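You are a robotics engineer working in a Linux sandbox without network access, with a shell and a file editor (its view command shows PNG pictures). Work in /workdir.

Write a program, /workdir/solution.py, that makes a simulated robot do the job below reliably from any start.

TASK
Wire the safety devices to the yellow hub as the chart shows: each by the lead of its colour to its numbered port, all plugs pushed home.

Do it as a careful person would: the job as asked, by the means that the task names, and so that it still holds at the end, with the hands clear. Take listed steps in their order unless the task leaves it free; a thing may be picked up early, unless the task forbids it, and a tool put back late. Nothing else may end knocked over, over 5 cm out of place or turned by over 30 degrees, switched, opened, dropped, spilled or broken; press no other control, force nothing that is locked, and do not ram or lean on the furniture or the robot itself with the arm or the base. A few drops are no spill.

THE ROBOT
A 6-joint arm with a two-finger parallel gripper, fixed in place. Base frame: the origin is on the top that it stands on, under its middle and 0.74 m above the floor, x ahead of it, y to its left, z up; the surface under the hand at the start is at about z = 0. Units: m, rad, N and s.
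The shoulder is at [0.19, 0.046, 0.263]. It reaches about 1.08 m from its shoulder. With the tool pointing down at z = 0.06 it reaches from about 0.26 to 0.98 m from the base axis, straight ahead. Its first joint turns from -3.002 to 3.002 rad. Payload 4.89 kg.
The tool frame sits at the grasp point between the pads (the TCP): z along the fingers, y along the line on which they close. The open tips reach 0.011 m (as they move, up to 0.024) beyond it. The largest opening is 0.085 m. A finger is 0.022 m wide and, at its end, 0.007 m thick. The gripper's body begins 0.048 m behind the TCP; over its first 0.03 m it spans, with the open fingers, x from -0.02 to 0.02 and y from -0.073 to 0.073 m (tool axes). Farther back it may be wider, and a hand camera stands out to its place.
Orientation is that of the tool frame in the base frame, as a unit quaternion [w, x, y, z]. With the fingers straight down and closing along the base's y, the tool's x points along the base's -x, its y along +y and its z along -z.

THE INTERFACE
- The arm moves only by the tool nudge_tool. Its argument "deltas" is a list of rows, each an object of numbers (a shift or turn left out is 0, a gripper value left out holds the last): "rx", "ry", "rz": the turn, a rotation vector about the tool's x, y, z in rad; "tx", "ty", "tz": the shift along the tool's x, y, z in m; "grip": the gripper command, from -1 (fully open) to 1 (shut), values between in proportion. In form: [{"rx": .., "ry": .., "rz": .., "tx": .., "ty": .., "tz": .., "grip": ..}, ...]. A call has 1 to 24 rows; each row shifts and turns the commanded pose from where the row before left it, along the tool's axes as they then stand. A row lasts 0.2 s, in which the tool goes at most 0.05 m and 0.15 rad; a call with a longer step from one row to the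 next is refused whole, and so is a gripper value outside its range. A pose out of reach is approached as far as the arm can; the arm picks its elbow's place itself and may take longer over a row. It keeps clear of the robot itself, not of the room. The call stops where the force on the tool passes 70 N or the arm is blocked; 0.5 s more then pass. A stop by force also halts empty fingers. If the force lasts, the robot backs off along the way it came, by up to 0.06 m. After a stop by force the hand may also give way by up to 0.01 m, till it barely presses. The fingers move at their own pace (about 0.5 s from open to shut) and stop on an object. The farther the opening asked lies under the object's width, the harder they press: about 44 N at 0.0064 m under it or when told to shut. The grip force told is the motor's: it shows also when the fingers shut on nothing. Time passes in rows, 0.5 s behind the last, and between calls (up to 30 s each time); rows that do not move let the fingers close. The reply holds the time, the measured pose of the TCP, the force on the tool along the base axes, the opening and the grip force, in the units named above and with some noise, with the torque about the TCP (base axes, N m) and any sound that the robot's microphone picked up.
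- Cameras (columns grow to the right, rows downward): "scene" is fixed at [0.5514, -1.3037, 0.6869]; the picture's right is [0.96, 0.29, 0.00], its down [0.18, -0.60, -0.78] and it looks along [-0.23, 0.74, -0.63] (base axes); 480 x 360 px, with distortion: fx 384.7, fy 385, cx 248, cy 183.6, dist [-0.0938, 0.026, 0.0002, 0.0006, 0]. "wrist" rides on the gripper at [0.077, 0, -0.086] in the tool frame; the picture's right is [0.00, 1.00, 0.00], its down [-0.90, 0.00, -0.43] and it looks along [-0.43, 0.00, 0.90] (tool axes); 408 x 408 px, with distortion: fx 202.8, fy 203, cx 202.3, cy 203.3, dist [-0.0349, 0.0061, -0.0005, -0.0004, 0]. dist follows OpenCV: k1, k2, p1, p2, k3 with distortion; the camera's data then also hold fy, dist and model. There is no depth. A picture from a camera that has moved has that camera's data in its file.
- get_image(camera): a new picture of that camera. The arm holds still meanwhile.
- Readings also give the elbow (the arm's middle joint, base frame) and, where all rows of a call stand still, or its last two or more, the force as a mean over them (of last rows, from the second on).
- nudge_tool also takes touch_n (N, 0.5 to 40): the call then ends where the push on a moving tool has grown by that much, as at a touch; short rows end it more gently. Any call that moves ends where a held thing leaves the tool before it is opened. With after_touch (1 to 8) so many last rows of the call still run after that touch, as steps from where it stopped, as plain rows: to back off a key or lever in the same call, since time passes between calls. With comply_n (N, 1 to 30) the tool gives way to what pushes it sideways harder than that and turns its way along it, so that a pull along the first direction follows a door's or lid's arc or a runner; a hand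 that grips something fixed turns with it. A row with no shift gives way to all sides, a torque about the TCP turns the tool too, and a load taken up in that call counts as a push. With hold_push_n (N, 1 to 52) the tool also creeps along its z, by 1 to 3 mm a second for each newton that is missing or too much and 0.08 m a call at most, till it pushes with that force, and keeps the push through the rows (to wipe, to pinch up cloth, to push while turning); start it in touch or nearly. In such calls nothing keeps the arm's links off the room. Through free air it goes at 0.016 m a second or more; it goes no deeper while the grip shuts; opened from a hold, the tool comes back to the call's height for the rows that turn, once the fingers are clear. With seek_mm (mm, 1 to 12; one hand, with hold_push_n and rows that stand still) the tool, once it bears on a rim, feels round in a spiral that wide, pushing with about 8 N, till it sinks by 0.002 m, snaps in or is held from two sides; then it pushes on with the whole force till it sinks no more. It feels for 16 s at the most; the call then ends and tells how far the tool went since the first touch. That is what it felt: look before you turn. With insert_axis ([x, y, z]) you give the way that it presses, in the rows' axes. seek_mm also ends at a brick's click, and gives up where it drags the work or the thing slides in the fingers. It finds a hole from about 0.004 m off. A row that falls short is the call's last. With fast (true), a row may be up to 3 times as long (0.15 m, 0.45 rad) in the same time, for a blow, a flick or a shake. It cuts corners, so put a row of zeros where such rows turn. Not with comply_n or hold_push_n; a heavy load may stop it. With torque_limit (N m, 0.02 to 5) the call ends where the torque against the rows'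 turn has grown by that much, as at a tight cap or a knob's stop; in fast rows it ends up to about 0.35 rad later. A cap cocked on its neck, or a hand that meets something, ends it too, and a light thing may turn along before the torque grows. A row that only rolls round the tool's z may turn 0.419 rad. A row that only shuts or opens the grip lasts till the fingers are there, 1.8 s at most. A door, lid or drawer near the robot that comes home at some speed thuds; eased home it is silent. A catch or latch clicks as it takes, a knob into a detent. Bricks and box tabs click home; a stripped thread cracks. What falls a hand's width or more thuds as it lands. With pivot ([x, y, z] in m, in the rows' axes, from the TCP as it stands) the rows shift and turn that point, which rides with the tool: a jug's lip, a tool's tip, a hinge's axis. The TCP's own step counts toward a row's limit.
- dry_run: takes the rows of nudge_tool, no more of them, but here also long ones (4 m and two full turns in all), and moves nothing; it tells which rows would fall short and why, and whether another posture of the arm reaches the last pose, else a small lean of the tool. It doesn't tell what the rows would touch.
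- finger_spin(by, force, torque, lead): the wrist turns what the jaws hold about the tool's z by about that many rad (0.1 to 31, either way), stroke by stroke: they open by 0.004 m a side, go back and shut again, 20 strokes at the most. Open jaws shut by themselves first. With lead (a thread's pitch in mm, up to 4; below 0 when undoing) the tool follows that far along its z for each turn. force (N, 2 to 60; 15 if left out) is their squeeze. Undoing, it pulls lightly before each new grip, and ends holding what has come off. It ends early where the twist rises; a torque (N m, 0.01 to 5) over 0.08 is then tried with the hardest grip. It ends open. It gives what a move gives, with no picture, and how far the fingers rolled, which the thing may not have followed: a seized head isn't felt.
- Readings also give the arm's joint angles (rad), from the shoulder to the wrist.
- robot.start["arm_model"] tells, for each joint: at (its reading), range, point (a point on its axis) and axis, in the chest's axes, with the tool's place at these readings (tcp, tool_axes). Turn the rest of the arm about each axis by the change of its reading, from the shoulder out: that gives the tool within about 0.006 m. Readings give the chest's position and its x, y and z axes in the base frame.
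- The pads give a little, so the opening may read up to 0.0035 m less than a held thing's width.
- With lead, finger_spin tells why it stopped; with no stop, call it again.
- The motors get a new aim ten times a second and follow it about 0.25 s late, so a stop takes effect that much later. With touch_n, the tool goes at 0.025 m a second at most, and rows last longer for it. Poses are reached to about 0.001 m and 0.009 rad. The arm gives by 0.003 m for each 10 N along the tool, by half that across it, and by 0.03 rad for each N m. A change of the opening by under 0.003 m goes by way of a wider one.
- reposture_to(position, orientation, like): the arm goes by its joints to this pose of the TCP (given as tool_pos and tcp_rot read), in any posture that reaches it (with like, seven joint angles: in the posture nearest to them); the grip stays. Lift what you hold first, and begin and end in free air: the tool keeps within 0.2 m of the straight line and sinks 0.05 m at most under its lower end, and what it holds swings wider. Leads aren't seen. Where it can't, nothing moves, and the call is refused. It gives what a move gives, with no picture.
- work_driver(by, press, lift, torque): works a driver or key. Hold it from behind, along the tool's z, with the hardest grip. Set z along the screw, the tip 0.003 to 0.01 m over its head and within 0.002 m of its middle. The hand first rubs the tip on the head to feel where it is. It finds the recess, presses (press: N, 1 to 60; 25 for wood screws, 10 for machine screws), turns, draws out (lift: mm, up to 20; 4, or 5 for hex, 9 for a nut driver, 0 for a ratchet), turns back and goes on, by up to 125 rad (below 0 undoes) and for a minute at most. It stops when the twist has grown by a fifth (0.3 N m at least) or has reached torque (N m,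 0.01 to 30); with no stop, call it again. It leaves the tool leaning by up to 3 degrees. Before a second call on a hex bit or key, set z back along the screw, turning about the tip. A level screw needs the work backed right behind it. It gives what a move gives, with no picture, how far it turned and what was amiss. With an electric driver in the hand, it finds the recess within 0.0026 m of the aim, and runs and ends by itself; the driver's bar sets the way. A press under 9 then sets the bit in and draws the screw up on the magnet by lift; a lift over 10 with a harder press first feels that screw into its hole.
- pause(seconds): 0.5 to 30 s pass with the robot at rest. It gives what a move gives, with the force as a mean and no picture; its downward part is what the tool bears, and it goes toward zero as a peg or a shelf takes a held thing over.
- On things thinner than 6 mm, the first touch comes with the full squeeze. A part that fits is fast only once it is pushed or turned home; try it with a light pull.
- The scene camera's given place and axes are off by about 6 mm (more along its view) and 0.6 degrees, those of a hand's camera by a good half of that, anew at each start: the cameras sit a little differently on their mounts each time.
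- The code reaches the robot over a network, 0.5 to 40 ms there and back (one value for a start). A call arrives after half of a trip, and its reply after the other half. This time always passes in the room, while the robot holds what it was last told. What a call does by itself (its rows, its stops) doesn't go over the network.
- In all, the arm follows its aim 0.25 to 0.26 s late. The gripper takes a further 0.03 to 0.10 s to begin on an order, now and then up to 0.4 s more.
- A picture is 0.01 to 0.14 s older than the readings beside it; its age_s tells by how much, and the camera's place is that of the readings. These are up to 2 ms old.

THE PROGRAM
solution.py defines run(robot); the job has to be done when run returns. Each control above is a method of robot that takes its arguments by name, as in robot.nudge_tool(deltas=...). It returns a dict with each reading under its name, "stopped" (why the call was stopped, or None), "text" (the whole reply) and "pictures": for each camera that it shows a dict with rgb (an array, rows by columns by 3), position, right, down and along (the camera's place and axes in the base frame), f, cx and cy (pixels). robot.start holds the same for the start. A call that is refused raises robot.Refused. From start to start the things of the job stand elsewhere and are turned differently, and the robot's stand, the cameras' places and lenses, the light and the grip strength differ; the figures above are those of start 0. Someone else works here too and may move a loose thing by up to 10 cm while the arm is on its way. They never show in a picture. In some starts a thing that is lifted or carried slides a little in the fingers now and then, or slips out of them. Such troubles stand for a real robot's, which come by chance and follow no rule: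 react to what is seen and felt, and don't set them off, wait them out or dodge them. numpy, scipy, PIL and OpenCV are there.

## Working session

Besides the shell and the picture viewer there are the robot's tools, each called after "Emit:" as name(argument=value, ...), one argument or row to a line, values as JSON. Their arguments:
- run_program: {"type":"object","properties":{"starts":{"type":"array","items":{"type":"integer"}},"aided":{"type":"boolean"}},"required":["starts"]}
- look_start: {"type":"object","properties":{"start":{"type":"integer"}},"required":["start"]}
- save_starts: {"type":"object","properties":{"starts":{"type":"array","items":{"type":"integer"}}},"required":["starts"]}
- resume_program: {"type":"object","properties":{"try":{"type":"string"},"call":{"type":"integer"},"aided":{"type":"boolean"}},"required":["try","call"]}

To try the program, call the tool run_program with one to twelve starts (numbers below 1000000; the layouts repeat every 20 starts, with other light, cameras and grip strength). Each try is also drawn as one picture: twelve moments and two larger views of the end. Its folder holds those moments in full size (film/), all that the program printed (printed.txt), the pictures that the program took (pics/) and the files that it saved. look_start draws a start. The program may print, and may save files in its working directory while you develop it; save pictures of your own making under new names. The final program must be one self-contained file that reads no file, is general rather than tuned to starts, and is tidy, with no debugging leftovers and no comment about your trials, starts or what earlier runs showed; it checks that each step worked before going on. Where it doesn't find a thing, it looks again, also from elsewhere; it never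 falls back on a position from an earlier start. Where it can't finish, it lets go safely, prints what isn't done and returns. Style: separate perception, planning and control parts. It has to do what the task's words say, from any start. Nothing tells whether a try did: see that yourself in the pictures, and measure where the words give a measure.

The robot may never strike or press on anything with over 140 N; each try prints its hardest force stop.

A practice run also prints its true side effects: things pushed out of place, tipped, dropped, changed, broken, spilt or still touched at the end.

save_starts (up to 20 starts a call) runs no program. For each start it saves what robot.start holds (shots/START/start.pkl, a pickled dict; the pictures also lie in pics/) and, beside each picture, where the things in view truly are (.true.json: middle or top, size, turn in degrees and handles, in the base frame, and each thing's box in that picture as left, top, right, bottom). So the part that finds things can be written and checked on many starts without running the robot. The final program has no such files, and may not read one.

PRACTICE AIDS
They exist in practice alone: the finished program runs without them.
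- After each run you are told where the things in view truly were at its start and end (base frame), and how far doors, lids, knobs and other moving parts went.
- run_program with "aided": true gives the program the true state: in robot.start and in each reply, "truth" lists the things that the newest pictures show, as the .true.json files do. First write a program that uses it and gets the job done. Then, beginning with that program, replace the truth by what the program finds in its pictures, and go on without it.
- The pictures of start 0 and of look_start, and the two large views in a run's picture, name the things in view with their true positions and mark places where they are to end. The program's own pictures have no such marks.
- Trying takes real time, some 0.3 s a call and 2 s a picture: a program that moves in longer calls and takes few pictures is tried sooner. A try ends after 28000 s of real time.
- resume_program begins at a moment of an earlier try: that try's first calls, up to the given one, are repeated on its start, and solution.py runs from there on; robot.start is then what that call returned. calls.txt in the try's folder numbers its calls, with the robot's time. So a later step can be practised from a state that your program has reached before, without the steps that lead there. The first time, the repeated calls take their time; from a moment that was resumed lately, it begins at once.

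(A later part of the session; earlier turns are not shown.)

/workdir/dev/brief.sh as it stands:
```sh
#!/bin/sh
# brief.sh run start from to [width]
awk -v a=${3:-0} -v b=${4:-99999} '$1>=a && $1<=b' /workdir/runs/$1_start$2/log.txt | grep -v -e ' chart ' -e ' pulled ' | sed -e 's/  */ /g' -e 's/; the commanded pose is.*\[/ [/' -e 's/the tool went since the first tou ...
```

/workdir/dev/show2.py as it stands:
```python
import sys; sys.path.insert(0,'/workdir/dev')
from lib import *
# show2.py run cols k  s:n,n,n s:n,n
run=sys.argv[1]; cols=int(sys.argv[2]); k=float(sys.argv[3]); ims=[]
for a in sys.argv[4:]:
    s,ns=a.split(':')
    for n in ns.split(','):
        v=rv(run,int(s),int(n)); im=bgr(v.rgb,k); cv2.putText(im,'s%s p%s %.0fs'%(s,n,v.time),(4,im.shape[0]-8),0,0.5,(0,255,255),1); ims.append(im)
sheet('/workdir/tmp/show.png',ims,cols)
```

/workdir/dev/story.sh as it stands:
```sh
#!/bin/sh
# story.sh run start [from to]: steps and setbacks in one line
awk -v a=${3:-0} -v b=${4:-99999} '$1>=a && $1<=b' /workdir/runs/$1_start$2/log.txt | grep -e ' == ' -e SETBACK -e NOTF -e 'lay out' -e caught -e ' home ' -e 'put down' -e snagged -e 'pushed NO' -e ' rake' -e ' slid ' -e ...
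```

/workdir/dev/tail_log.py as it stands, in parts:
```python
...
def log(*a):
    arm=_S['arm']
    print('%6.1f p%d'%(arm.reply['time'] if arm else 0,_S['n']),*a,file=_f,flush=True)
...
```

Emit:
run_program(
  starts=[40,41,43,45,46,48,49,53,56,57,59,47],
)

```text
start 40: the program ran to its end; ended at 719 s after 412 calls; force stops 0; side effects: none; picture: runs/027_start40/film.png
truly, at the start (base frame, m): red lead middle [0.292, -0.932, 0.003]; red plug middle [0.406, -0.895, 0.007], turned 118.0 degrees; red plug middle [0.386, -0.858, 0.007], turned 118.0 degrees; green lead middle [0.288, -0.237, 0.003]; green plug middle [0.4, -0.264, 0.007], turned 78.0 degrees; green plug middle [0.408, -0.223, 0.007], turned 78.0 degrees; blue lead middle [0.101, -0.9, 0.003]; blue plug middle [0.215, -0.862, 0.007], turned 118.0 degrees; blue plug middle [0.195, -0.825, 0.007], turned 118.0 degrees; orange lead middle [0.302, -0.004, 0.003]; orange plug middle [0.392, -0.082, 0.007], turned 59.0 degrees; orange plug middle [0.414, -0.046, 0.007], turned 59.0 degrees; white lead middle [0.257, -0.74, 0.003]; white plug middle [0.371, -0.766, 0.007], turned 82.0 degrees; white plug middle [0.377, -0.724, 0.007], turned 82.0 degrees; purple lead middle [0.224, -0.161, 0.003]
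truly, at the end (base frame, m): red lead middle [0.238, -0.632, 0.154]; red plug middle [0.291, -0.57, 0.055], turned 29.0 degrees; red plug middle [0.179, -0.677, 0.055], turned 87.0 degrees; green lead middle [0.21, -0.543, 0.149]; green plug middle [0.29, -0.49, 0.055], turned 90.0 degrees; green plug middle [0.179, -0.61, 0.055], turned 106.0 degrees; blue lead middle [0.195, -0.619, 0.121]; blue plug middle [0.291, -0.61, 0.055], turned 6.0 degrees; blue plug middle [0.18, -0.543, 0.055], turned 92.0 degrees; orange lead middle [0.199, -0.392, 0.121]; orange plug middle [0.179, -0.476, 0.055], turned 90.0 degrees; orange plug middle [0.291, -0.409, 0.055], turned 47.0 degrees; white lead middle [0.195, -0.494, 0.125]; white plug middle [0.179, -0.409, 0.055], turned 40.0 degrees; white plug middle [0.29, -0.529, 0.055], turned 88.0 degrees; purple lead middle [0.248, -0.379, 0.151]

start 41: the program ran to its end; ended at 990 s after 529 calls; force stops 0; side effects: none; picture: runs/027_start41/film.png
truly, at the start (base frame, m): red lead middle [0.072, -0.91, 0.003]; red plug middle [0.187, -0.942, 0.007], turned 85.0 degrees; red plug middle [0.191, -0.9, 0.007], turned 85.0 degrees; green lead middle [0.258, -0.293, 0.01]; green plug middle [0.376, -0.318, 0.008], turned 91.0 degrees; green plug middle [0.374, -0.276, 0.007], turned 92.0 degrees; blue lead middle [0.239, -0.896, 0.003]; blue plug middle [0.359, -0.892, 0.007], turned 102.0 degrees; blue plug middle [0.351, -0.851, 0.007], turned 102.0 degrees; orange lead middle [0.231, -0.096, 0.003]; orange plug middle [0.35, -0.077, 0.007], turned 109.0 degrees; orange plug middle [0.336, -0.038, 0.007], turned 109.0 degrees; white lead middle [0.118, -0.798, 0.003]; white plug middle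 [0.237, -0.815, 0.007], turned 92.0 degrees; white plug middle [0.236, -0.773, 0.007], turned 92.0 degrees; purple lead middle [0.287, -0.222, 0.003]
truly, at the end (base frame, m): red lead middle [0.21, -0.618, 0.155]; red plug middle [0.291, -0.57, 0.055], turned 91.0 degrees; red plug middle [0.18, -0.677, 0.055], turned 91.0 degrees; green lead middle [0.21, -0.531, 0.125]; green plug middle [0.293, -0.49, 0.055], turned 64.0 degrees; green plug middle [0.18, -0.61, 0.055], turned -45.0 degrees; blue lead middle [0.211, -0.599, 0.153]; blue plug middle [0.291, -0.61, 0.055], turned 29.0 degrees; blue plug middle [0.18, -0.544, 0.055], turned 91.0 degrees; orange lead middle [0.201, -0.407, 0.146]; orange plug middle [0.18, -0.476, 0.055], turned 95.0 degrees; orange plug middle [0.292, -0.41, 0.055], turned 104.0 degrees; white lead middle [0.196, -0.497, 0.118]; white plug middle [0.18, -0.409, 0.055], turned 47.0 degrees; white plug middle [0.291, -0.531, 0.055], turned 90.0 degrees; purple lead middle [0.252, -0.371, 0.149]

start 43: the program ran to its end; ended at 739 s after 419 calls; force stops 0; side effects: none; picture: runs/027_start43/film.png
truly, at the start (base frame, m): red lead middle [0.812, -0.39, 0.003]; red plug middle [0.912, -0.324, 0.007], turned 134.0 degrees; red plug middle [0.883, -0.294, 0.007], turned 134.0 degrees; green lead middle [0.391, 0.032, 0.003]; green plug middle [0.481, 0.112, 0.007], turned 142.0 degrees; green plug middle [0.448, 0.138, 0.007], turned 142.0 degrees; blue lead middle [0.68, -0.579, 0.003]; blue plug middle [0.765, -0.494, 0.007], turned 145.0 degrees; blue plug middle [0.73, -0.47, 0.007], turned 145.0 degrees; orange lead middle [0.204, 0.145, 0.003]; orange plug middle [0.321, 0.173, 0.007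], turned 113.0 degrees; orange plug middle [0.304, 0.212, 0.007], turned 113.0 degrees; white lead middle [0.637, -0.471, 0.003]; white plug middle [0.717, -0.381, 0.007], turned 148.0 degrees; white plug middle [0.681, -0.359, 0.007], turned 148.0 degrees; purple lead middle [0.25, -0.014, 0.003]
truly, at the end (base frame, m): red lead middle [0.623, -0.282, 0.153]; red plug middle [0.61, -0.196, 0.055], turned 89.0 degrees; red plug middle [0.606, -0.352, 0.055], turned 137.0 degrees; green lead middle [0.527, -0.229, 0.146]; green plug middle [0.553, -0.14, 0.055], turned 137.0 degrees; green plug middle [0.559, -0.304, 0.055], turned 134.0 degrees; blue lead middle [0.575, -0.284, 0.152]; blue plug middle [0.638, -0.224, 0.055], turned 106.0 degrees; blue plug middle [0.512, -0.257, 0.055], turned 135.0 degrees; orange lead middle [0.427, -0.135, 0.12]; orange plug middle [0.496, -0.083, 0.055], turned -32.0 degrees; orange plug middle [0.464, -0.209, 0.055], turned 133.0 degrees; white lead middle [0.479, -0.185, 0.09]; white plug middle [0.581, -0.168, 0.055], turned 139.0 degrees; white plug middle [0.417, -0.162, 0.055], turned -179.0 degrees; purple lead middle [0.44, -0.091, 0.147]

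start 45: the program ran to its end; ended at 713 s after 414 calls; force stops 0; side effects: none; picture: runs/027_start45/film.png
truly, at the start (base frame, m): red lead middle [0.73, -0.578, 0.003]; red plug middle [0.82, -0.499, 0.007], turned 141.0 degrees; red plug middle [0.788, -0.473, 0.007], turned 141.0 degrees; green lead middle [0.318, -0.036, 0.003]; green plug middle [0.41, 0.041, 0.007], turned 140.0 degrees; green plug middle [0.378, 0.068, 0.007], turned 140.0 degrees; blue lead middle [0.775, -0.44, 0.005]; blue plug middle [0.884, -0.39, 0.007], turned 124.0 degrees; blue plug middle [0.861, -0.356, 0.007], turned 128.0 degrees; orange lead middle [0.269, 0.108, 0.003]; orange plug middle [0.343, 0.202, 0.007], turned 152.0 degrees; orange plug middle [0.306, 0.222, 0.007], turned 152.0 degrees; white lead middle [0.788, -0.367, 0.003]; white plug middle [0.845, -0.26, 0.007], turned 163.0 degrees; white plug middle [0.804, -0.249, 0.007], turned 162.0 degrees; purple lead middle [0.37, 0.047, 0.004]
truly, at the end (base frame, m): red lead middle [0.59, -0.286, 0.155]; red plug middle [0.61, -0.196, 0.055], turned 88.0 degrees; red plug middle [0.606, -0.352, 0.055], turned 135.0 degrees; green lead middle [0.524, -0.227, 0.144]; green plug middle [0.553, -0.14, 0.055], turned 135.0 degrees; green plug middle [0.559, -0.304, 0.055], turned 136.0 degrees; blue lead middle [0.581, -0.288, 0.147]; blue plug middle [0.637, -0.225, 0.055], turned 89.0 degrees; blue plug middle [0.512, -0.256, 0.055], turned 135.0 degrees; orange lead middle [0.434, -0.144, 0.15]; orange plug middle [0.465, -0.209, 0.055], turned 136.0 degrees; orange plug middle [0.497, -0.083, 0.055], turned 103.0 degrees; white lead middle [0.49, -0.203, 0.135]; white plug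 middle [0.417, -0.162, 0.055], turned 85.0 degrees; white plug middle [0.581, -0.168, 0.055], turned 133.0 degrees; purple lead middle [0.444, -0.092, 0.148]

start 46: the program ran to its end; ended at 694 s after 421 calls; force stops 0; side effects: none; picture: runs/027_start46/film.png
truly, at the start (base frame, m): red lead middle [0.834, -0.476, 0.003]; red plug middle [0.949, -0.452, 0.007], turned 114.0 degrees; red plug middle [0.936, -0.412, 0.007], turned 113.0 degrees; green lead middle [0.396, 0.006, 0.007]; green plug middle [0.496, 0.09, 0.007], turned 163.0 degrees; green plug middle [0.448, 0.056, 0.007], turned 157.0 degrees; blue lead middle [0.746, -0.519, 0.006]; blue plug middle [0.825, -0.429, 0.007], turned 148.0 degrees; blue plug middle [0.792, -0.409, 0.008], turned 148.0 degrees; orange lead middle [0.188, -0.011, 0.003]; orange plug middle [0.233, 0.1, 0.007], turned 168.0 degrees; orange plug middle [0.192, 0.109, 0.007], turned 168.0 degrees; white lead middle [0.785, -0.397, 0.003]; white plug middle [0.852, -0.297, 0.007], turned 156.0 degrees; white plug middle [0.814, -0.28, 0.007], turned 156.0 degrees; purple lead middle [0.289, -0.004, 0.003]
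truly, at the end (base frame, m): red lead middle [0.605, -0.277, 0.155]; red plug middle [0.61, -0.196, 0.055], turned 87.0 degrees; red plug middle [0.607, -0.351, 0.055], turned 135.0 degrees; green lead middle [0.526, -0.234, 0.123]; green plug middle [0.553, -0.14, 0.055], turned 139.0 degrees; green plug middle [0.559, -0.304, 0.055], turned 91.0 degrees; blue lead middle [0.543, -0.199, 0.118]; blue plug middle [0.512, -0.257, 0.055], turned 114.0 degrees; blue plug middle [0.638, -0.224, 0.055], turned 138.0 degrees; orange lead middle [0.459, -0.14, 0.157]; orange plug middle [0.496, -0.083, 0.055], turned -45.0 degrees; orange plug middle [0.465, -0.209, 0.055], turned 148.0 degrees; white lead middle [0.523, -0.184, 0.11]; white plug middle [0.417, -0.162, 0.055], turned 90.0 degrees; white plug middle [0.581, -0.168, 0.055], turned 132.0 degrees; purple lead middle [0.442, -0.108, 0.156]

start 48: the program ran to its end; ended at 825 s after 459 calls; force stops 0; side effects: none; picture: runs/027_start48/film.png
truly, at the start (base frame, m): red lead middle [0.125, -0.868, 0.003]; red plug middle [0.217, -0.945, 0.007], turned 60.0 degrees; red plug middle [0.238, -0.908, 0.007], turned 60.0 degrees; green lead middle [0.169, -0.24, 0.003]; green plug middle [0.284, -0.274, 0.007], turned 84.0 degrees; green plug middle [0.289, -0.232, 0.007], turned 84.0 degrees; blue lead middle [0.29, -0.787, 0.004]; blue plug middle [0.404, -0.823, 0.007], turned 85.0 degrees; blue plug middle [0.408, -0.782, 0.007], turned 85.0 degrees; orange lead middle [0.203, -0.099, 0.003]; orange plug middle [0.322, -0.085, 0.007], turned 107.0 degrees; orange plug middle [0.31, -0.044, 0.007], turned 107.0 degrees; white lead middle [0.172, -0.777, 0.003]; white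 plug middle [0.292, -0.772, 0.007], turned 103.0 degrees; white plug middle [0.283, -0.731, 0.007], turned 103.0 degrees; purple lead middle [0.281, -0.195, 0.003]
truly, at the end (base frame, m): red lead middle [0.221, -0.612, 0.15]; red plug middle [0.292, -0.57, 0.055], turned 29.0 degrees; red plug middle [0.18, -0.678, 0.055], turned 90.0 degrees; green lead middle [0.21, -0.531, 0.14]; green plug middle [0.291, -0.49, 0.055], turned 88.0 degrees; green plug middle [0.18, -0.611, 0.055], turned 20.0 degrees; blue lead middle [0.233, -0.52, 0.107]; blue plug middle [0.18, -0.544, 0.055], turned 91.0 degrees; blue plug middle [0.293, -0.61, 0.055], turned 92.0 degrees; orange lead middle [0.2, -0.409, 0.142]; orange plug middle [0.18, -0.477, 0.055], turned 88.0 degrees; orange plug middle [0.292, -0.41, 0.055], turned 140.0 degrees; white lead middle [0.249, -0.501, 0.074]; white plug middle [0.291, -0.53, 0.055], turned 92.0 degrees; white plug middle [0.18, -0.41, 0.055], turned 135.0 degrees; purple lead middle [0.247, -0.385, 0.153]

start 49: the program ran to its end; ended at 3124 s after 1694 calls; force stops 0; side effects: none; picture: runs/027_start49/film.png
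truly, at the start (base frame, m): red lead middle [0.821, -0.619, 0.003]; red plug middle [0.859, -0.505, 0.007], turned 172.0 degrees; red plug middle [0.817, -0.499, 0.007], turned 172.0 degrees; green lead middle [0.285, -0.122, 0.003]; green plug middle [0.364, -0.028, 0.007], turned 165.0 degrees; green plug middle [0.324, -0.017, 0.007], turned 165.0 degrees; blue lead middle [0.727, -0.523, 0.005]; blue plug middle [0.806, -0.432, 0.007], turned 150.0 degrees; blue plug middle [0.77, -0.41, 0.007], turned 150.0 degrees; orange lead middle [0.177, 0.183, 0.003]; orange plug middle [0.296, 0.198, 0.007], turned 107.0 degrees; orange plug middle [0.284, 0.238, 0.007], turned 107.0 degrees; white lead middle [0.748, -0.439, 0.003]; white plug middle [0.824, -0.346, 0.007], turned 151.0 degrees; white plug middle [0.788, -0.326, 0.007], turned 151.0 degrees; purple lead middle [0.348, 0.06, 0.003]
truly, at the end (base frame, m): red lead middle [0.572, -0.272, 0.144]; red plug middle [0.609, -0.196, 0.055], turned 90.0 degrees; red plug middle [0.607, -0.351, 0.055], turned 133.0 degrees; green lead middle [0.506, -0.215, 0.104]; green plug middle [0.553, -0.14, 0.055], turned 135.0 degrees; green plug middle [0.559, -0.304, 0.055], turned 46.0 degrees; blue lead middle [0.534, -0.202, 0.106]; blue plug middle [0.512, -0.257, 0.055], turned 135.0 degrees; blue plug middle [0.637, -0.224, 0.055], turned 174.0 degrees; orange lead middle [0.42, -0.144, 0.096]; orange plug middle [0.496, -0.084, 0.055], turned 47.0 degrees; orange plug middle [0.464, -0.209, 0.055], turned 132.0 degrees; white lead middle [0.492, -0.146, 0.085]; white plug middle [0.5, -0.213, 0.091], turned -144.0 degrees; white plug middle [0.417, -0.162, 0.055], turned 135.0 degrees; purple lead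 middle [0.434, -0.151, 0.081]
Not done: the white lead is not plugged into port 3.

start 53: the simulator could not run this start; take another

start 56: the program ran to its end; ended at 725 s after 408 calls; force stops 0; side effects: none; picture: runs/027_start56/film.png
truly, at the start (base frame, m): red lead middle [0.192, -0.959, 0.003]; red plug middle [0.309, -0.985, 0.007], turned 88.0 degrees; red plug middle [0.31, -0.943, 0.007], turned 88.0 degrees; green lead middle [0.297, -0.262, 0.004]; green plug middle [0.386, -0.341, 0.007], turned 56.0 degrees; green plug middle [0.409, -0.306, 0.007], turned 56.0 degrees; blue lead middle [0.269, -0.841, 0.003]; blue plug middle [0.389, -0.853, 0.007], turned 94.0 degrees; blue plug middle [0.385, -0.811, 0.007], turned 94.0 degrees; orange lead middle [0.3, -0.138, 0.003]; orange plug middle [0.415, -0.102, 0.007], turned 117.0 degrees; orange plug middle [0.395, -0.065, 0.007], turned 117.0 degrees; white lead middle [0.147, -0.821, 0.004]; white plug middle [0.267, -0.808, 0.008], turned 106.0 degrees; white plug middle [0.255, -0.767, 0.007], turned 107.0 degrees; purple lead middle [0.295, -0.262, 0.008]
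truly, at the end (base frame, m): red lead middle [0.21, -0.611, 0.153]; red plug middle [0.292, -0.57, 0.055], turned 94.0 degrees; red plug middle [0.18, -0.678, 0.055], turned 89.0 degrees; green lead middle [0.212, -0.537, 0.15]; green plug middle [0.291, -0.491, 0.055], turned 91.0 degrees; green plug middle [0.18, -0.61, 0.055], turned 133.0 degrees; blue lead middle [0.213, -0.59, 0.159]; blue plug middle [0.291, -0.61, 0.055], turned 46.0 degrees; blue plug middle [0.18, -0.544, 0.055], turned 91.0 degrees; orange lead middle [0.201, -0.406, 0.141]; orange plug middle [0.18, -0.477, 0.055], turned 92.0 degrees; orange plug middle [0.292, -0.41, 0.055], turned 137.0 degrees; white lead middle [0.198, -0.494, 0.124]; white plug middle [0.18, -0.41, 0.055], turned 41.0 degrees; white plug middle [0.291, -0.53, 0.055], turned 90.0 degrees; purple lead middle [0.255, -0.376, 0.145]

start 57: the program ran to its end; ended at 686 s after 393 calls; force stops 0; side effects: none; picture: runs/027_start57/film.png
truly, at the start (base frame, m): red lead middle [0.794, -0.582, 0.003]; red plug middle [0.879, -0.498, 0.007], turned 145.0 degrees; red plug middle [0.844, -0.474, 0.007], turned 145.0 degrees; green lead middle [0.386, -0.024, 0.007]; green plug middle [0.484, 0.051, 0.008], turned 135.0 degrees; green plug middle [0.451, 0.072, 0.007], turned 138.0 degrees; blue lead middle [0.789, -0.39, 0.003]; blue plug middle [0.868, -0.299, 0.007], turned 150.0 degrees; blue plug middle [0.831, -0.278, 0.007], turned 150.0 degrees; orange lead middle [0.243, 0.086, 0.003]; orange plug middle [0.324, 0.175, 0.007], turned 148.0 degrees; orange plug middle [0.288, 0.198, 0.007], turned 148.0 degrees; white lead middle [0.644, -0.407, 0.003]; white plug middle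 [0.746, -0.37, 0.007], turned 102.0 degrees; white plug middle [0.738, -0.329, 0.007], turned 102.0 degrees; purple lead middle [0.379, 0.038, 0.006]
truly, at the end (base frame, m): red lead middle [0.624, -0.285, 0.153]; red plug middle [0.61, -0.196, 0.055], turned 89.0 degrees; red plug middle [0.606, -0.352, 0.055], turned 137.0 degrees; green lead middle [0.525, -0.226, 0.143]; green plug middle [0.553, -0.14, 0.055], turned 135.0 degrees; green plug middle [0.559, -0.304, 0.055], turned 135.0 degrees; blue lead middle [0.579, -0.281, 0.156]; blue plug middle [0.638, -0.225, 0.055], turned 146.0 degrees; blue plug middle [0.512, -0.257, 0.055], turned 136.0 degrees; orange lead middle [0.432, -0.147, 0.145]; orange plug middle [0.464, -0.21, 0.055], turned 150.0 degrees; orange plug middle [0.496, -0.083, 0.055], turned -177.0 degrees; white lead middle [0.489, -0.209, 0.122]; white plug middle [0.417, -0.162, 0.055], turned 135.0 degrees; white plug middle [0.581, -0.168, 0.055], turned 134.0 degrees; purple lead middle [0.441, -0.1, 0.151]

start 59: the program ran to its end; ended at 715 s after 408 calls; force stops 0; side effects: none; picture: runs/027_start59/film.png
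truly, at the start (base frame, m): red lead middle [0.087, -0.908, 0.003]; red plug middle [0.181, -0.982, 0.007], turned 62.0 degrees; red plug middle [0.2, -0.944, 0.007], turned 62.0 degrees; green lead middle [0.293, -0.212, 0.009]; green plug middle [0.404, -0.254, 0.007], turned 78.0 degrees; green plug middle [0.413, -0.213, 0.007], turned 78.0 degrees; blue lead middle [0.11, -0.815, 0.003]; blue plug middle [0.215, -0.872, 0.007], turned 72.0 degrees; blue plug middle [0.229, -0.832, 0.007], turned 72.0 degrees; orange lead middle [0.27, -0.116, 0.003]; orange plug middle [0.39, -0.109, 0.007], turned 103.0 degrees; orange plug middle [0.38, -0.068, 0.007], turned 103.0 degrees; white lead middle [0.264, -0.716, 0.009]; white plug middle [0.38, -0.699, 0.007], turned 105.0 degrees; white plug middle [0.374, -0.666, 0.008], turned 104.0 degrees; purple lead middle [0.218, -0.207, 0.003]
truly, at the end (base frame, m): red lead middle [0.219, -0.629, 0.157]; red plug middle [0.293, -0.57, 0.055], turned 44.0 degrees; red plug middle [0.18, -0.677, 0.055], turned 88.0 degrees; green lead middle [0.216, -0.538, 0.145]; green plug middle [0.292, -0.49, 0.055], turned 90.0 degrees; green plug middle [0.18, -0.611, 0.055], turned 126.0 degrees; blue lead middle [0.205, -0.619, 0.137]; blue plug middle [0.292, -0.61, 0.055], turned 44.0 degrees; blue plug middle [0.18, -0.544, 0.055], turned 88.0 degrees; orange lead middle [0.203, -0.401, 0.141]; orange plug middle [0.18, -0.477, 0.055], turned 89.0 degrees; orange plug middle [0.292, -0.41, 0.055], turned 91.0 degrees; white lead middle [0.204, -0.494, 0.129]; white plug middle [0.18, -0.409, 0.055], turned 46.0 degrees; white plug middle [0.292, -0.53, 0.055], turned 88.0 degrees; purple lead middle [0.251, -0.358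, 0.138]

start 47: the program ran to its end; ended at 902 s after 550 calls; force stops 0; side effects: none; picture: runs/027_start47/film.png
truly, at the start (base frame, m): red lead middle [0.841, -0.6, 0.003]; red plug middle [0.88, -0.487, 0.007], turned 171.0 degrees; red plug middle [0.838, -0.481, 0.007], turned 171.0 degrees; green lead middle [0.329, -0.021, 0.003]; green plug middle [0.424, 0.053, 0.007], turned 138.0 degrees; green plug middle [0.393, 0.081, 0.007], turned 138.0 degrees; blue lead middle [0.73, -0.429, 0.003]; blue plug middle [0.844, -0.391, 0.007], turned 118.0 degrees; blue plug middle [0.824, -0.354, 0.007], turned 118.0 degrees; orange lead middle [0.294, 0.088, 0.003]; orange plug middle [0.365, 0.184, 0.007], turned 153.0 degrees; orange plug middle [0.328, 0.203, 0.007], turned 153.0 degrees; white lead middle [0.607, -0.477, 0.004]; white plug middle [0.703, -0.404, 0.008], turned 136.0 degrees; white plug middle [0.672, -0.376, 0.007], turned 137.0 degrees; purple lead middle [0.226, 0.008, 0.005]
truly, at the end (base frame, m): red lead middle [0.622, -0.282, 0.154]; red plug middle [0.609, -0.197, 0.055], turned 89.0 degrees; red plug middle [0.607, -0.352, 0.055], turned 132.0 degrees; green lead middle [0.527, -0.234, 0.107]; green plug middle [0.559, -0.304, 0.055], turned 18.0 degrees; green plug middle [0.553, -0.14, 0.055], turned 135.0 degrees; blue lead middle [0.576, -0.286, 0.148]; blue plug middle [0.638, -0.224, 0.055], turned 86.0 degrees; blue plug middle [0.512, -0.257, 0.055], turned 136.0 degrees; orange lead middle [0.45, -0.152, 0.153]; orange plug middle [0.464, -0.209, 0.055], turned 136.0 degrees; orange plug middle [0.496, -0.083, 0.055], turned 88.0 degrees; white lead middle [0.487, -0.208, 0.094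]; white plug middle [0.417, -0.162, 0.055], turned 87.0 degrees; white plug middle [0.581, -0.168, 0.055], turned 136.0 degrees; purple lead middle [0.437, -0.141, 0.155]
```

```bash
cd /workdir; for s in 40 41 43 45 46 48 56 57 59 47; do echo "--- $s"; sh dev/story.sh 027 $s | cut -c1-900; done; echo 49;  sh dev/story.sh 027 49 0 1700 | cut -c1-2500
```

```text
--- 40
31p11 purple [];104p21 orange [];176p31 white [];214p38 white [2];283p46 orange [9];319p53 purple [11];353p60 NO;377p60 red [];446p70 blue [];516p80 green [];555p87 green [3];618p95 blue [8];639p100 rake;651p100 slid [-0. -0.2 0.4] [-0.1 0.8 0.4];653p101 still -0.001999999999999974 0.749131;673p103 red [6];
--- 41
30p11 purple [];100p21 orange [];170p31 white [];209p38 white [2];277p46 orange [9];310p53 purple [11];343p60 NO;374p62 sweep;398p62 NO;428p64 sweep;452p64 NO;481p64 notin;490p64 put;525p74 NO;555p74 red [];577p79 rake;637p84 blue [];706p94 green [];741p101 green [3];806p109 blue [8];840p116 red [6];908p125 NO;911p127 sweep;961p130 home 1 2.0 -0.2;979p133 home 4 2.0 -0.4;
--- 43
28p11 purple [];51p16 put;120p26 orange [];180p34 NO;195p36 white [];246p43 white [2];322p51 orange [9];357p58 purple [11];396p65 red [];464p75 blue [];537p85 green [];573p92 NO;590p92 green [3];656p100 blue [8];688p107 red [6];
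--- 45
30p11 purple [];99p21 orange [];166p31 white [];202p38 white [2];269p46 orange [9];303p53 purple [11];320p58 rake;336p58 slid [-0. -0.1 -0.5] [ 0. -0.7 0. ];337p59 still -0.002999999999999975 0.7483369;359p61 red [];432p71 blue [];490p79 NO;505p81 green [];546p88 green [3];612p96 blue [8];640p103 NO;667p103 red [6];
--- 46
29p11 purple [];98p21 orange [];122p26 put;192p36 white [];229p43 white [2];296p51 orange [9];313p56 rake;340p58 purple [11];376p65 red [];445p75 blue [];514p85 green [];555p92 green [3];616p100 blue [8];650p107 red [6];
--- 48
30p11 purple [];100p21 orange [];128p26 put;197p36 white [];219p41 rake;246p43 white [2];316p51 orange [9];351p58 purple [11];383p63 slid [0.4 0.4 1. ] [1. 0.1 1.6];384p64 still 0.0010000000000000286 0.7549603;405p66 red [];483p76 blue [];558p86 green [];597p93 NO;599p95 sweep;623p95 NO;654p97 sweep;677p97 green [3];744p105 blue [8];781p112 red [6];
--- 56
29p11 purple [];104p21 orange [];174p31 white [];214p38 white [2];283p46 orange [9];316p53 NO;332p53 purple [11];366p60 red [];439p70 blue [];506p80 green [];542p87 green [3];603p95 caught 1;609p95 caught 2;615p95 caught 2;630p95 blue [8];665p102 red [6];
--- 57
31p11 purple [];104p21 orange [];174p31 white [];215p38 white [2];289p46 orange [9];325p53 purple [11];362p60 red [];439p70 blue [];506p80 green [];542p87 green [3];606p95 blue [8];639p102 red [6];
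--- 59
30p11 purple [];48p16 rake;60p16 slid [-0.2 0.7 -0.3] [ 0.2 0.6 -0.3];61p17 still 0.0030000000000000304 0.68974311;116p22 orange [];194p32 white [];230p39 white [2];296p47 orange [9];330p54 purple [11];369p61 red [];447p71 blue [];515p81 green [];556p88 green [3];622p96 blue [8];665p103 red [6];
--- 47
29p11 purple [];49p16 rake;61p16 slid [-0.7 0.7 -0.2] [0.1 0.5 1.1];63p17 still 0.0010000000000000286 0.81191489;69p17 put;72p17 purple [];88p22 rake;152p27 orange [];221p37 white [];260p44 white [2];329p52 orange [9];366p59 purple [11];395p65 notthere;435p72 red [];508p82 blue [];580p92 green [];615p97 slid [ 0.3 -0.2 -0.2] [-0.1 0.2 0.6];617p98 still -0.01999999999999999 0.79842606;617p98 blocked;619p98 green [];643p103 slid [-0.6 -0.1 -0.4] [ 0.7 -0.5 0.2;644p104 still -0.015999999999999986 0.783962;644p104 blocked;645p104 green [];663p109 rake;675p109 slid [-0.8 -0.4 -0. ] [-0.8 -0.4 -0.;677p110 still -0.016999999999999987 0.746582;677p110 blocked;679p110 green [];696p115 rake;702p115 no slide;702p115 no slide;702p115 blocked;722p120 rake;734p120 slid [0.5 0.5 0.4] [-0.5 1. 0.9];735p121 still -0.003999999999999976 0.734968;759p123 green [3];824p131 blue [8];856p138 red [6];
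49
29p11 purple [];97p21 NO;111p23 orange [];181p33 white [];218p40 white [2];288p48 orange [9];320p55 purple [11];364p62 NO;372p62 red [];445p72 blue [];514p80 caught 1;521p80 caught 2;526p80 caught 2;574p94 green [];582p98 notthere;591p102 notthere;629p109 green [3];662p114 moved;705p123 NO;752p124 blue [8];808p138 red [6];861p148 home 4 2.0 -0.5;868p151 white [2];886p151 caught 2;900p151 caught 2;995p164 white [10];1011p169 moved;1064p185 notthere;1117p201 notthere;1170p217 notthere;1172p217 NOTFOUND;1180p220 lay out again;1279p237 notthere;1342p253 notthere;1417p269 notthere;1478p285 notthere;1479p285 NOTFOUND;1486p288 lay out again;1504p288 caught 2;1575p305 notthere;1642p321 notthere;1665p324 home 4 2.5 -0.5;1677p324 home 3 2.0 -0.2;1691p324 home 1 2.5 -1.5;
```

```bash
cd /workdir && sh dev/brief.sh 027 49 500 580 140 | grep -v -e 'seat .* True 0.[6-9]' -e ' ease ' -e ' firm '; echo ...; sh dev/brief.sh 027 49 855 1070 140 | grep -v -e 'seat .* True 0.[6-9]' -e ' ease ' -e ' firm ' -e 'as much as'; python3 dev/show2.py 027 3 1.2 49:82,85,88,150,163,184
```

```text
 504.1 p80 pushed OK [ -0.1 -0.8 -12.1] 0.0144 
 506.4 p80 * row 9: the force on the tool changed by as much as was asked; the com [-0.6, 0.4, 1.1]
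 514.8 p80 * row 10: the force on the tool changed by as much as was asked; the co [0.3, -0.8, -1.5]
 514.8 p80 caught 1 [ 0.3 -0.8 -1.5] [-0.02, -0.05, 0.01]
 521.1 p80 * row 3: the force on the tool changed by as much as was asked; the com [-1.5, -0.2, 0.0]
 521.1 p80 caught 2 [-1.5 -0.2 0. ] [0.03, 0.06, 0.01]
 526.9 p80 * row 3: the force on the tool changed by as much as was asked; the com [-0.2, -2.2, 0.4]
 526.9 p80 caught 2 [-0.2 -2.2 0.4] [-0.06, 0.0, 0.03]
 544.7 p82 see blue | -47 17 26 y-4 s19 q0.73 
 550.1 p84 see blue 
 553.5 p86 see blue | -49 17 27 y-8 s16 q0.77 
 559.9 p88 see blue 
 564.0 p90 see blue | -49 17 27 y4 s18 q0.70 
 568.9 p92 see blue | -50 16 27 y8 s20 q0.73 
 574.7 p94 see blue 
 574.7 p94 == green []
 577.7 p96 see green | -79 266 6 y30 s0 q0.82 | -59 229 7 y30 s-0 q0.82 
...
 856.8 p148 around 4 [-0.3 0.7 0.1] [ 0.1 0.3 -0.4]
 861.5 p148 home 4 2.0 -0.5
 868.5 p151 == white [2]
 875.0 p151 around 2 [ 0.1 -0.5 0.4] [ 0.1 -0.6 0. ]
 881.1 p151 * heard: pop [0.0, 0.6, -0.6]
 886.9 p151 caught 2 [ 0.9 0.1 -1. ] [0.03, -0.02, 0.02]
 900.1 p151 caught 2 [ 0.7 0.2 -1.3] [0.05, 0.01, 0.04]
 921.3 p152 pushed OK [ 0.6 -0.8 -12.1] 0.0144 
 934.8 p154 see white | -24 -8 15 y84 s0 q0.69 
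 951.3 p156 see white | -42 -1 15 y42 s0 q0.75 
 957.6 p158 see white | -42 1 20 y48 s-17 q0.71 
 971.5 p160 see white | -41 6 22 y48 s-9 q0.69 
 990.6 p162 see white 
 995.1 p164 see white | -44 -4 20 y42 s4 q0.78 
 995.1 p164 == white [10]
1000.5 p166 see white | -43 -2 20 y42 s12 q0.78 
1008.3 p168 see white | -47 -4 15 y30 s0 q0.68 
1011.5 p169 hov white | -47 -4 14 y31 s0 q0.62 last 0.51
1011.5 p169 SETBACK the plug is no longer where it was seen
1013.0 p169 == white [10]
1016.6 p171 see white | -42 1 23 y45 s25 q0.69 
1024.2 p173 see white | -42 0 27 y46 s23 q0.70 
1032.4 p175 see white 
1038.1 p177 see white 
1044.3 p179 see white | -44 2 14 y43 s0 q0.71 
1052.8 p181 see white 
1057.0 p183 see white 
1064.2 p185 see white | -49 -3 15 y29 s0 q0.56 
1064.2 p185 SETBACK the plug is not where it seemed to be
1065.6 p185 == white [10]
1069.1 p187 see white 
```

View /workdir/tmp/show.png

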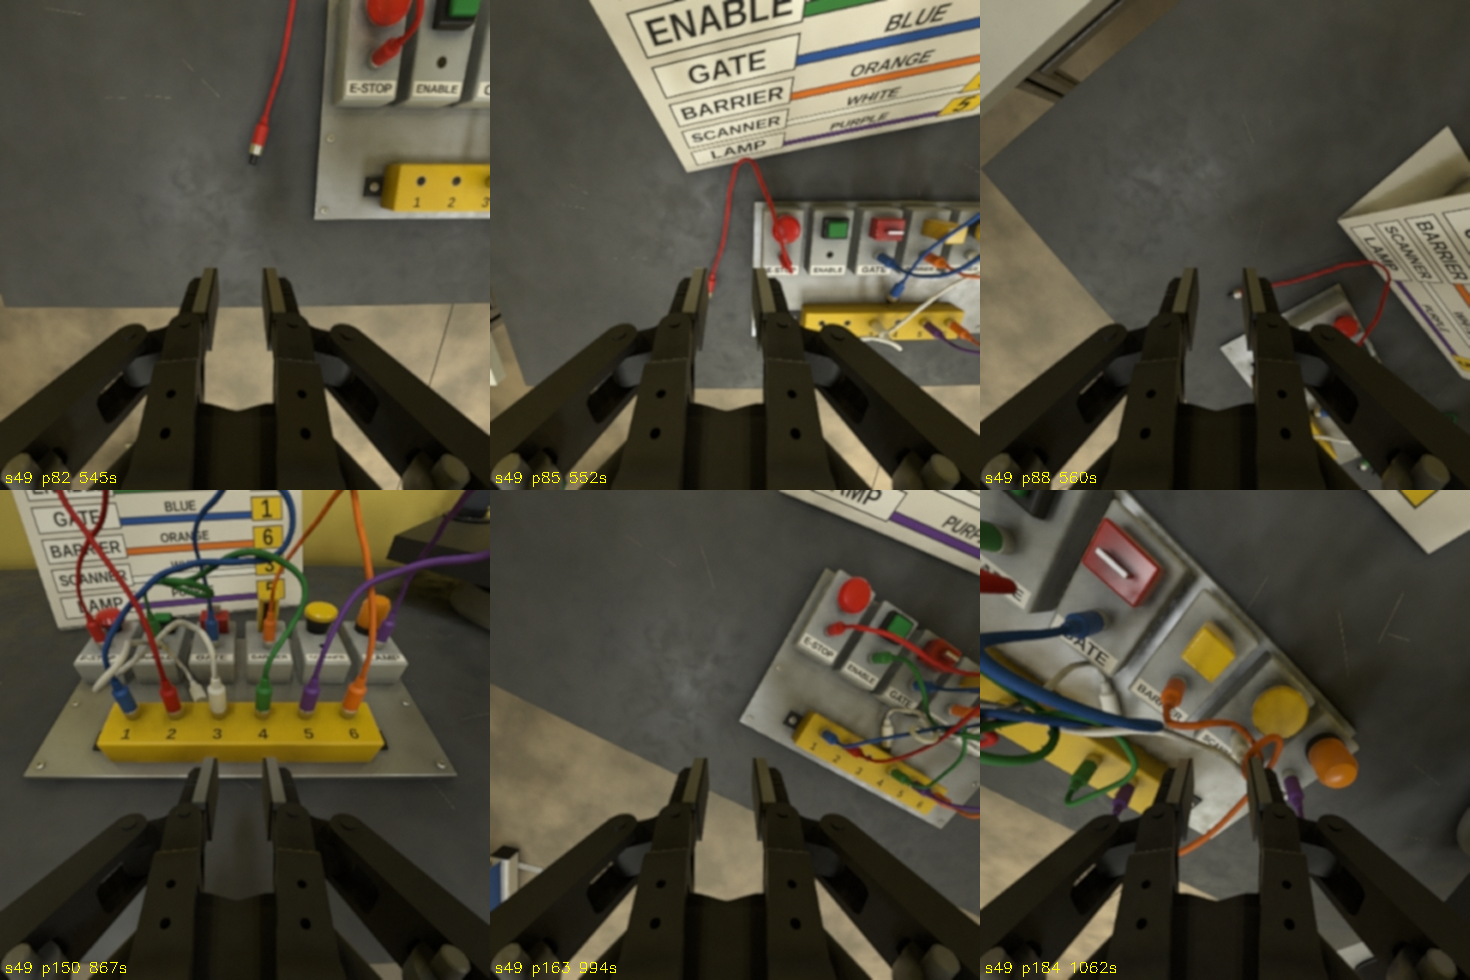

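```bash
cd /workdir && sh dev/brief.sh 027 49 600 862 140 | grep -v -e 'seat .* True 0.[6-9]' -e ' ease ' -e ' firm ' -e 'as much as' -e 'see blue $'; python3 dev/show2.py 027 4 0.95 49:111,114,115,118,120,121,122,123
```

```text
 601.8 p106 see green | -58 229 6 y30 s0 q0.74 
 603.6 p107 hov green | -58 229 7 y30 s-0 q0.75 last 0.77
 606.8 p107 grasp 1.6 s85 r-0 m4.0 w29 off [ 0.8 -0.3 1.4] [-0.6 0.2 -0.4]
 623.4 p109 pushed OK [ -0. -0.6 -14.1] 0.0142 
 629.3 p109 == green [3]
 634.8 p111 see green | -30 233 7 y98 s0 q0.80 
 651.2 p113 see green | -31 232 13 y95 s14 q0.77 
 662.9 p114 hov green | -31 233 13 y95 s15 q0.66 last 0.42
 662.9 p114 SETBACK the plug is no longer where it was seen
 664.4 p114 == green [3]
 669.3 p116 see green | -24 233 14 y103 s15 q0.75 
 673.5 p118 see green | -24 232 14 y103 s17 q0.78 
 679.7 p120 see green | -24 233 15 y102 s19 q0.81 
 681.1 p121 hov green | -24 233 15 y102 s18 q0.80 last 0.78
 684.2 p121 grasp 0.7 s85 r7 m6.0 w29 off [-0.9 0.2 0.3] [-0.4 0.3 0.1]
 705.8 p123 pushed NO [ 3.9 -0.8 -13.3] 0.0142 [' [0.0035, 0.003, -0.0078]']
 720.4 p123 anew -2.4
 728.2 p123 * heard: pop [0.4, -0.6, 0.5]
 741.6 p124 pushed OK [ 0.3 -0.9 -12.5] 0.0144 
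 752.8 p124 == blue [8]
 758.7 p128 see blue | -49 16 26 y4 s21 q0.70 
 765.1 p130 see blue | -49 16 25 y6 s25 q0.79 
 771.1 p132 see blue | -48 17 26 y3 s27 q0.65 
 776.2 p133 hov blue | -48 17 26 y3 s27 q0.69 last 0.76
 779.4 p133 touched [-0.0002 -0.0011 0.0008] [-1.2 -0.3 5.4]
 780.3 p133 grasp 1.2 s65 r-0 m8.0 w29 off [-0.6 -1.5 2. ] [-0.8 0.1 3.9]
 792.0 p133 * heard: pop [-0.6, -0.6, -0.5]
 797.6 p135 pushed OK [ 0. 0.6 -12.9] 0.0153 
 808.3 p138 seat white 10 True 0.5 -2.0
 808.3 p138 == red [6]
 813.1 p140 see red | -48 -274 6 y-17 s0 q0.86 
 817.4 p142 see red | -48 -274 7 y-17 s0 q0.85 
 818.9 p143 hov red | -48 -274 6 y-17 s0 q0.85 last 0.84
 822.0 p143 grasp 0.4 s85 r-0 m5.0 w29 off [ 0.2 -0.9 -0.4] [-0.3 -0.1 0. ]
 838.9 p145 pushed OK [ 0.1 -0.2 -13.2] 0.014 
 856.8 p148 around 4 [-0.3 0.7 0.1] [ 0.1 0.3 -0.4]
 861.5 p148 home 4 2.0 -0.5
```

View /workdir/tmp/show.png

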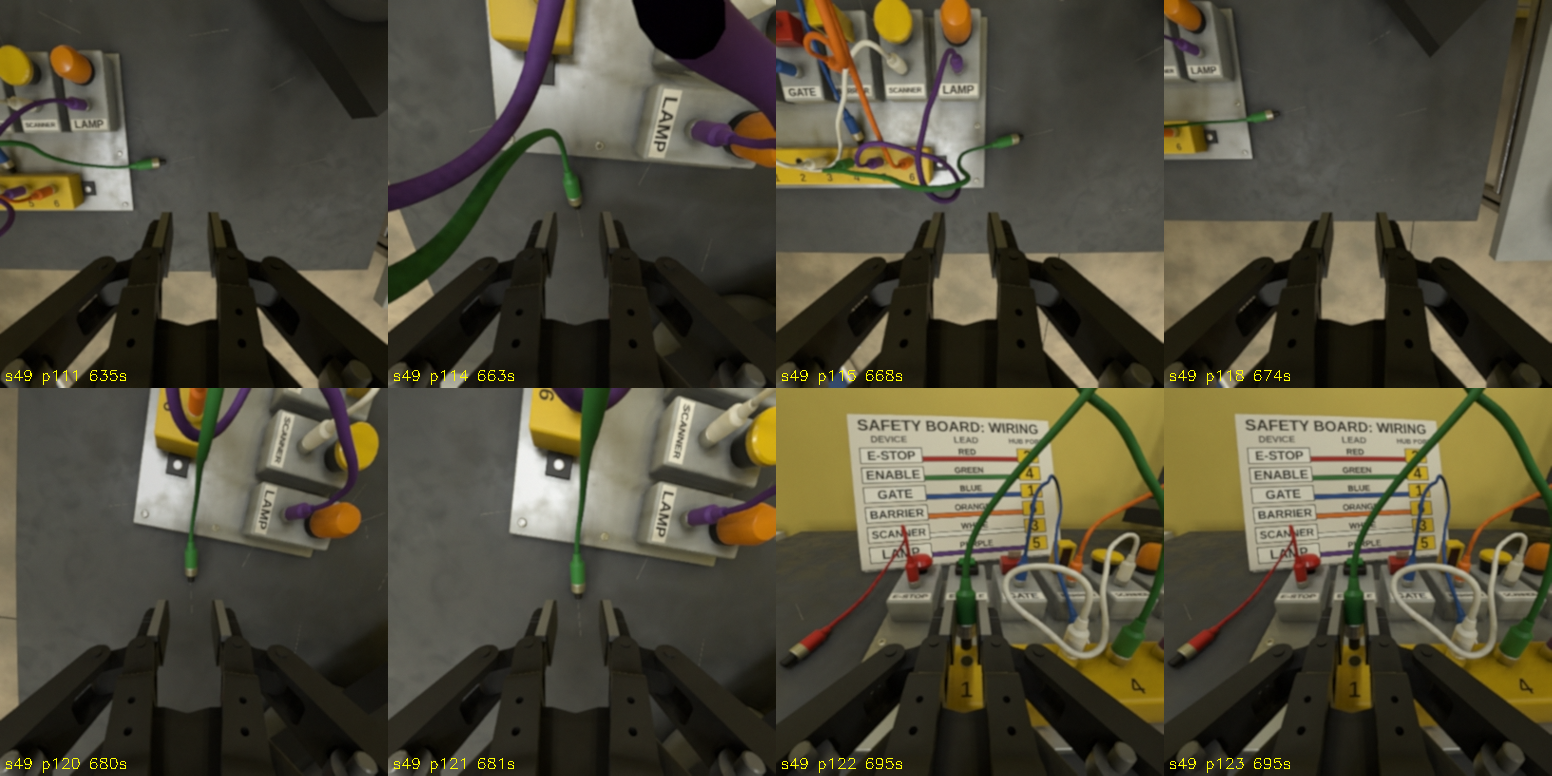

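```bash
cd /workdir && sh dev/brief.sh 027 49 1172 1345 140 | grep -v -e 'seat .* True 0.[6-9]' -e ' ease ' -e ' firm ' -e 'as much as' -e 'see white $'; sh dev/story.sh 027 49 1700 | cut -c1-900; python3 dev/show2.py 027 4 0.95 49:219,221,223,235,237,287,289,323
```

```text
1172.1 p217 == white [10]
1172.1 p217 NOTFOUND the loose plug could not be picked up
1180.0 p220 lay out again
1188.3 p220 around 10 [0.3 0.8 0.6] [ 1.2 -0.8 2.1]
1191.2 p220 * heard: pop [0.7, 0.4, -0.4]
1223.4 p221 pushed OK [ 0.3 -0.9 -12. ] 0.0146 
1234.6 p221 == white [10]
1269.8 p235 see white | -91 57 59 y85 s17 q0.74 
1279.6 p237 see white | -88 59 60 y94 s19 q0.31 
1279.6 p237 SETBACK the plug is not where it seemed to be
1281.0 p237 == white [10]
1289.9 p241 see white | -88 9 58 y-106 s-34 q0.69 
1296.6 p243 see white | -93 -128 60 y-124 s34 q0.70 
1320.4 p249 see white | -39 132 25 y-176 s25 q0.72 
1342.0 p253 see white | -28 129 31 y166 s45 q0.29 
1342.0 p253 SETBACK the plug is not where it seemed to be
1343.4 p253 == white [10]
1712p332 moved;1714p332 white [10];1772p348 notthere;1841p364 notthere;1909p380 notthere;1910p380 NOTFOUND;1920p383 lay out again;1938p383 caught 2;1974p388 notthere;2051p404 notthere;2118p420 notthere;2170p436 notthere;2171p436 NOTFOUND;2178p439 lay out again;2196p439 caught 2;2296p457 moved;2368p473 notthere;2389p476 home 4 2.5 -0.6;2456p495 notthere;2517p511 notthere;2579p527 notthere;2630p543 notthere;2632p543 NOTFOUND;2642p546 lay out again;2661p546 caught 2;2749p563 notthere;2806p579 notthere;2874p595 notthere;2928p611 notthere;2930p611 NOTFOUND;2936p614 lay out again;2952p614 caught 1;3026p631 notthere;3093p647 notthere;3114p650 home 4 2.5 -1.0;
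```

View /workdir/tmp/show.png

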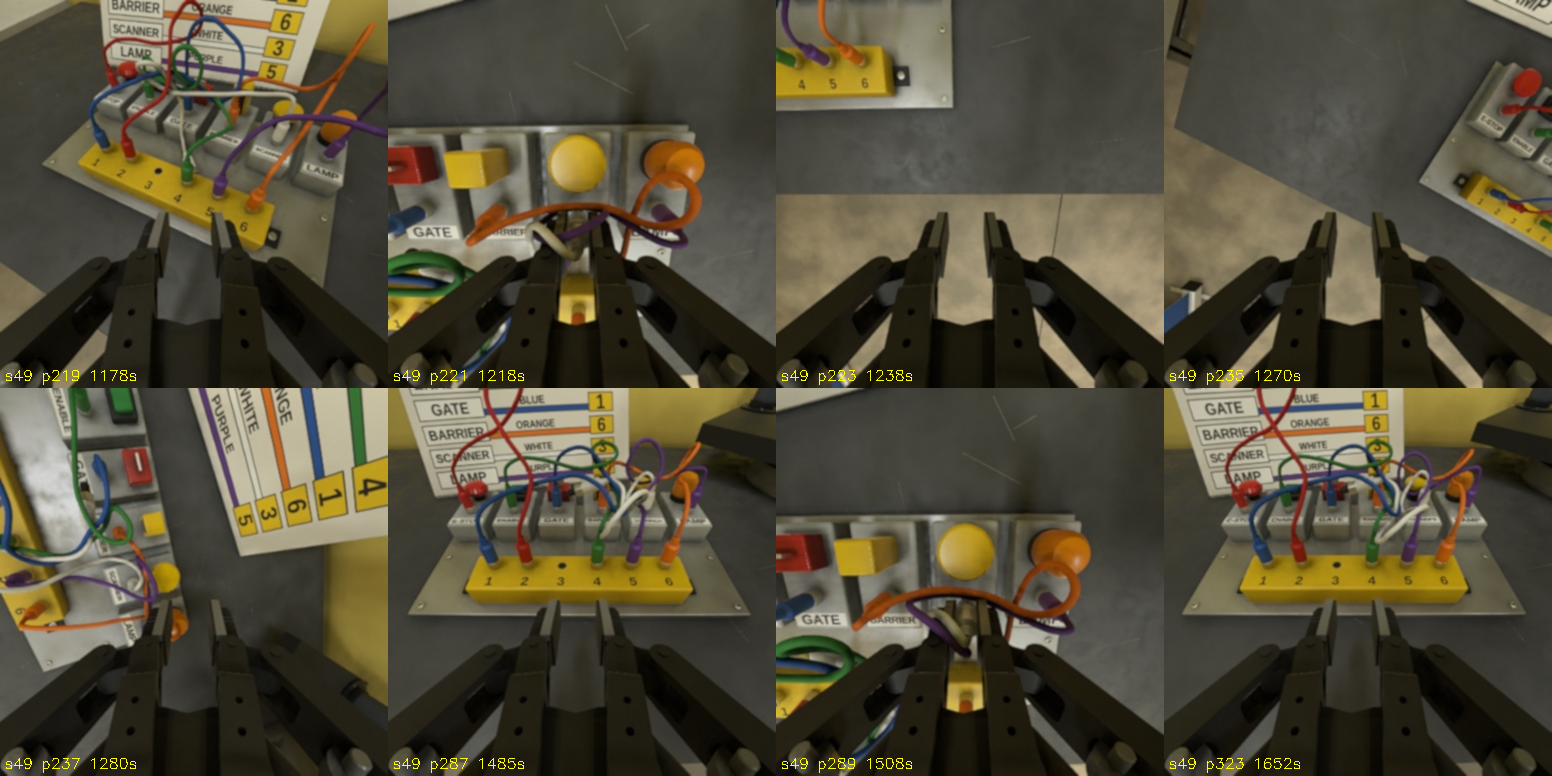

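```bash
cd /workdir && cat > dev/stats.py <<'EOF'
import sys,glob,re,collections
runs=[d for r in sys.argv[1].split(',') for d in sorted(glob.glob(f'/workdir/runs/{r}_*'))]
ev=collections.defaultdict(list); pos=collections.defaultdict(list); n=0
for d in runs:
    try: L=open(d+'/log.txt').read().splitlines()
    except: continue
    if not any('== red' in l for l in L): continue
    n+=1; step=None; tag=d.split('/')[-1].replace('_start','/'); seen=set(); own=0
    for l in L:
        m=re.search(r'== (\w+) \[(.*)\]',l)
        if m: step=(m[1],'B' if m[2] else 'A'); t0=float(l.split()[0]); continue
        if step is None: continue
        if t0>1100: break
        for k in ('caught','sweep','return to','lay out','NOTFOUND','put down'):
            if ' '+k in l and (step,k) not in seen: seen.add((step,k)); ev[step,k].append(tag)
        m=re.search(r'hov (\w+)\s+\| (-?\d+) (-?\d+) (-?\d+)',l)
        if m and step[1]=='B' and (step,'pos') not in seen: seen.add((step,'pos')); pos[m[1]].append((int(m[2]),int(m[3]),tag))
print(n,'runs')
for k in sorted(ev): print(*k[0],k[1],len(ev[k]),' '.join(ev[k]) if k[1] in('caught','return to','lay out') else '')
for c,P in pos.items():
    inner=[p for p in P if -180<p[0]<0 and abs(p[1])<195]
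    print(c,len(P),'inner',len(inner),' '.join('%d,%d'%p[:2] for p in sorted(inner,key=lambda p:p[1])))
EOF
python3 dev/stats.py 013,014,025,027
```

```text
47 runs
blue A caught 2 014/9 027/49
blue A put down 1 
blue B put down 1 
green A put down 3 
green A sweep 2 
green B NOTFOUND 2 
green B caught 7 013/1 013/16 014/16 014/5 025/22 025/35 027/56
orange A put down 11 
orange B NOTFOUND 2 
orange B caught 1 013/8
orange B lay out 2 013/8 014/2
orange B put down 3 
purple A caught 1 014/5
purple A put down 9 
purple B NOTFOUND 2 
purple B caught 1 014/5
purple B lay out 2 014/4 014/5
purple B put down 4 
purple B sweep 2 
red A put down 2 
red A sweep 2 
red B put down 1 
red B sweep 1 
white A put down 2 
white B NOTFOUND 1 
white B caught 4 013/17 013/8 025/23 027/49
white B put down 3 
white B return to 1 025/23
white B sweep 1 
green 46 inner 3 -37,4 -26,192 -1,194
red 46 inner 6 -50,-155 -19,-146 -68,-142 -60,-128 -68,-125 -66,-118
white 46 inner 2 -40,-106 -36,-103
purple 45 inner 4 -66,126 -35,140 -89,154 -45,182
blue 44 inner 2 -47,-125 -48,17
orange 45 inner 3 -44,109 -7,144 -19,154
```

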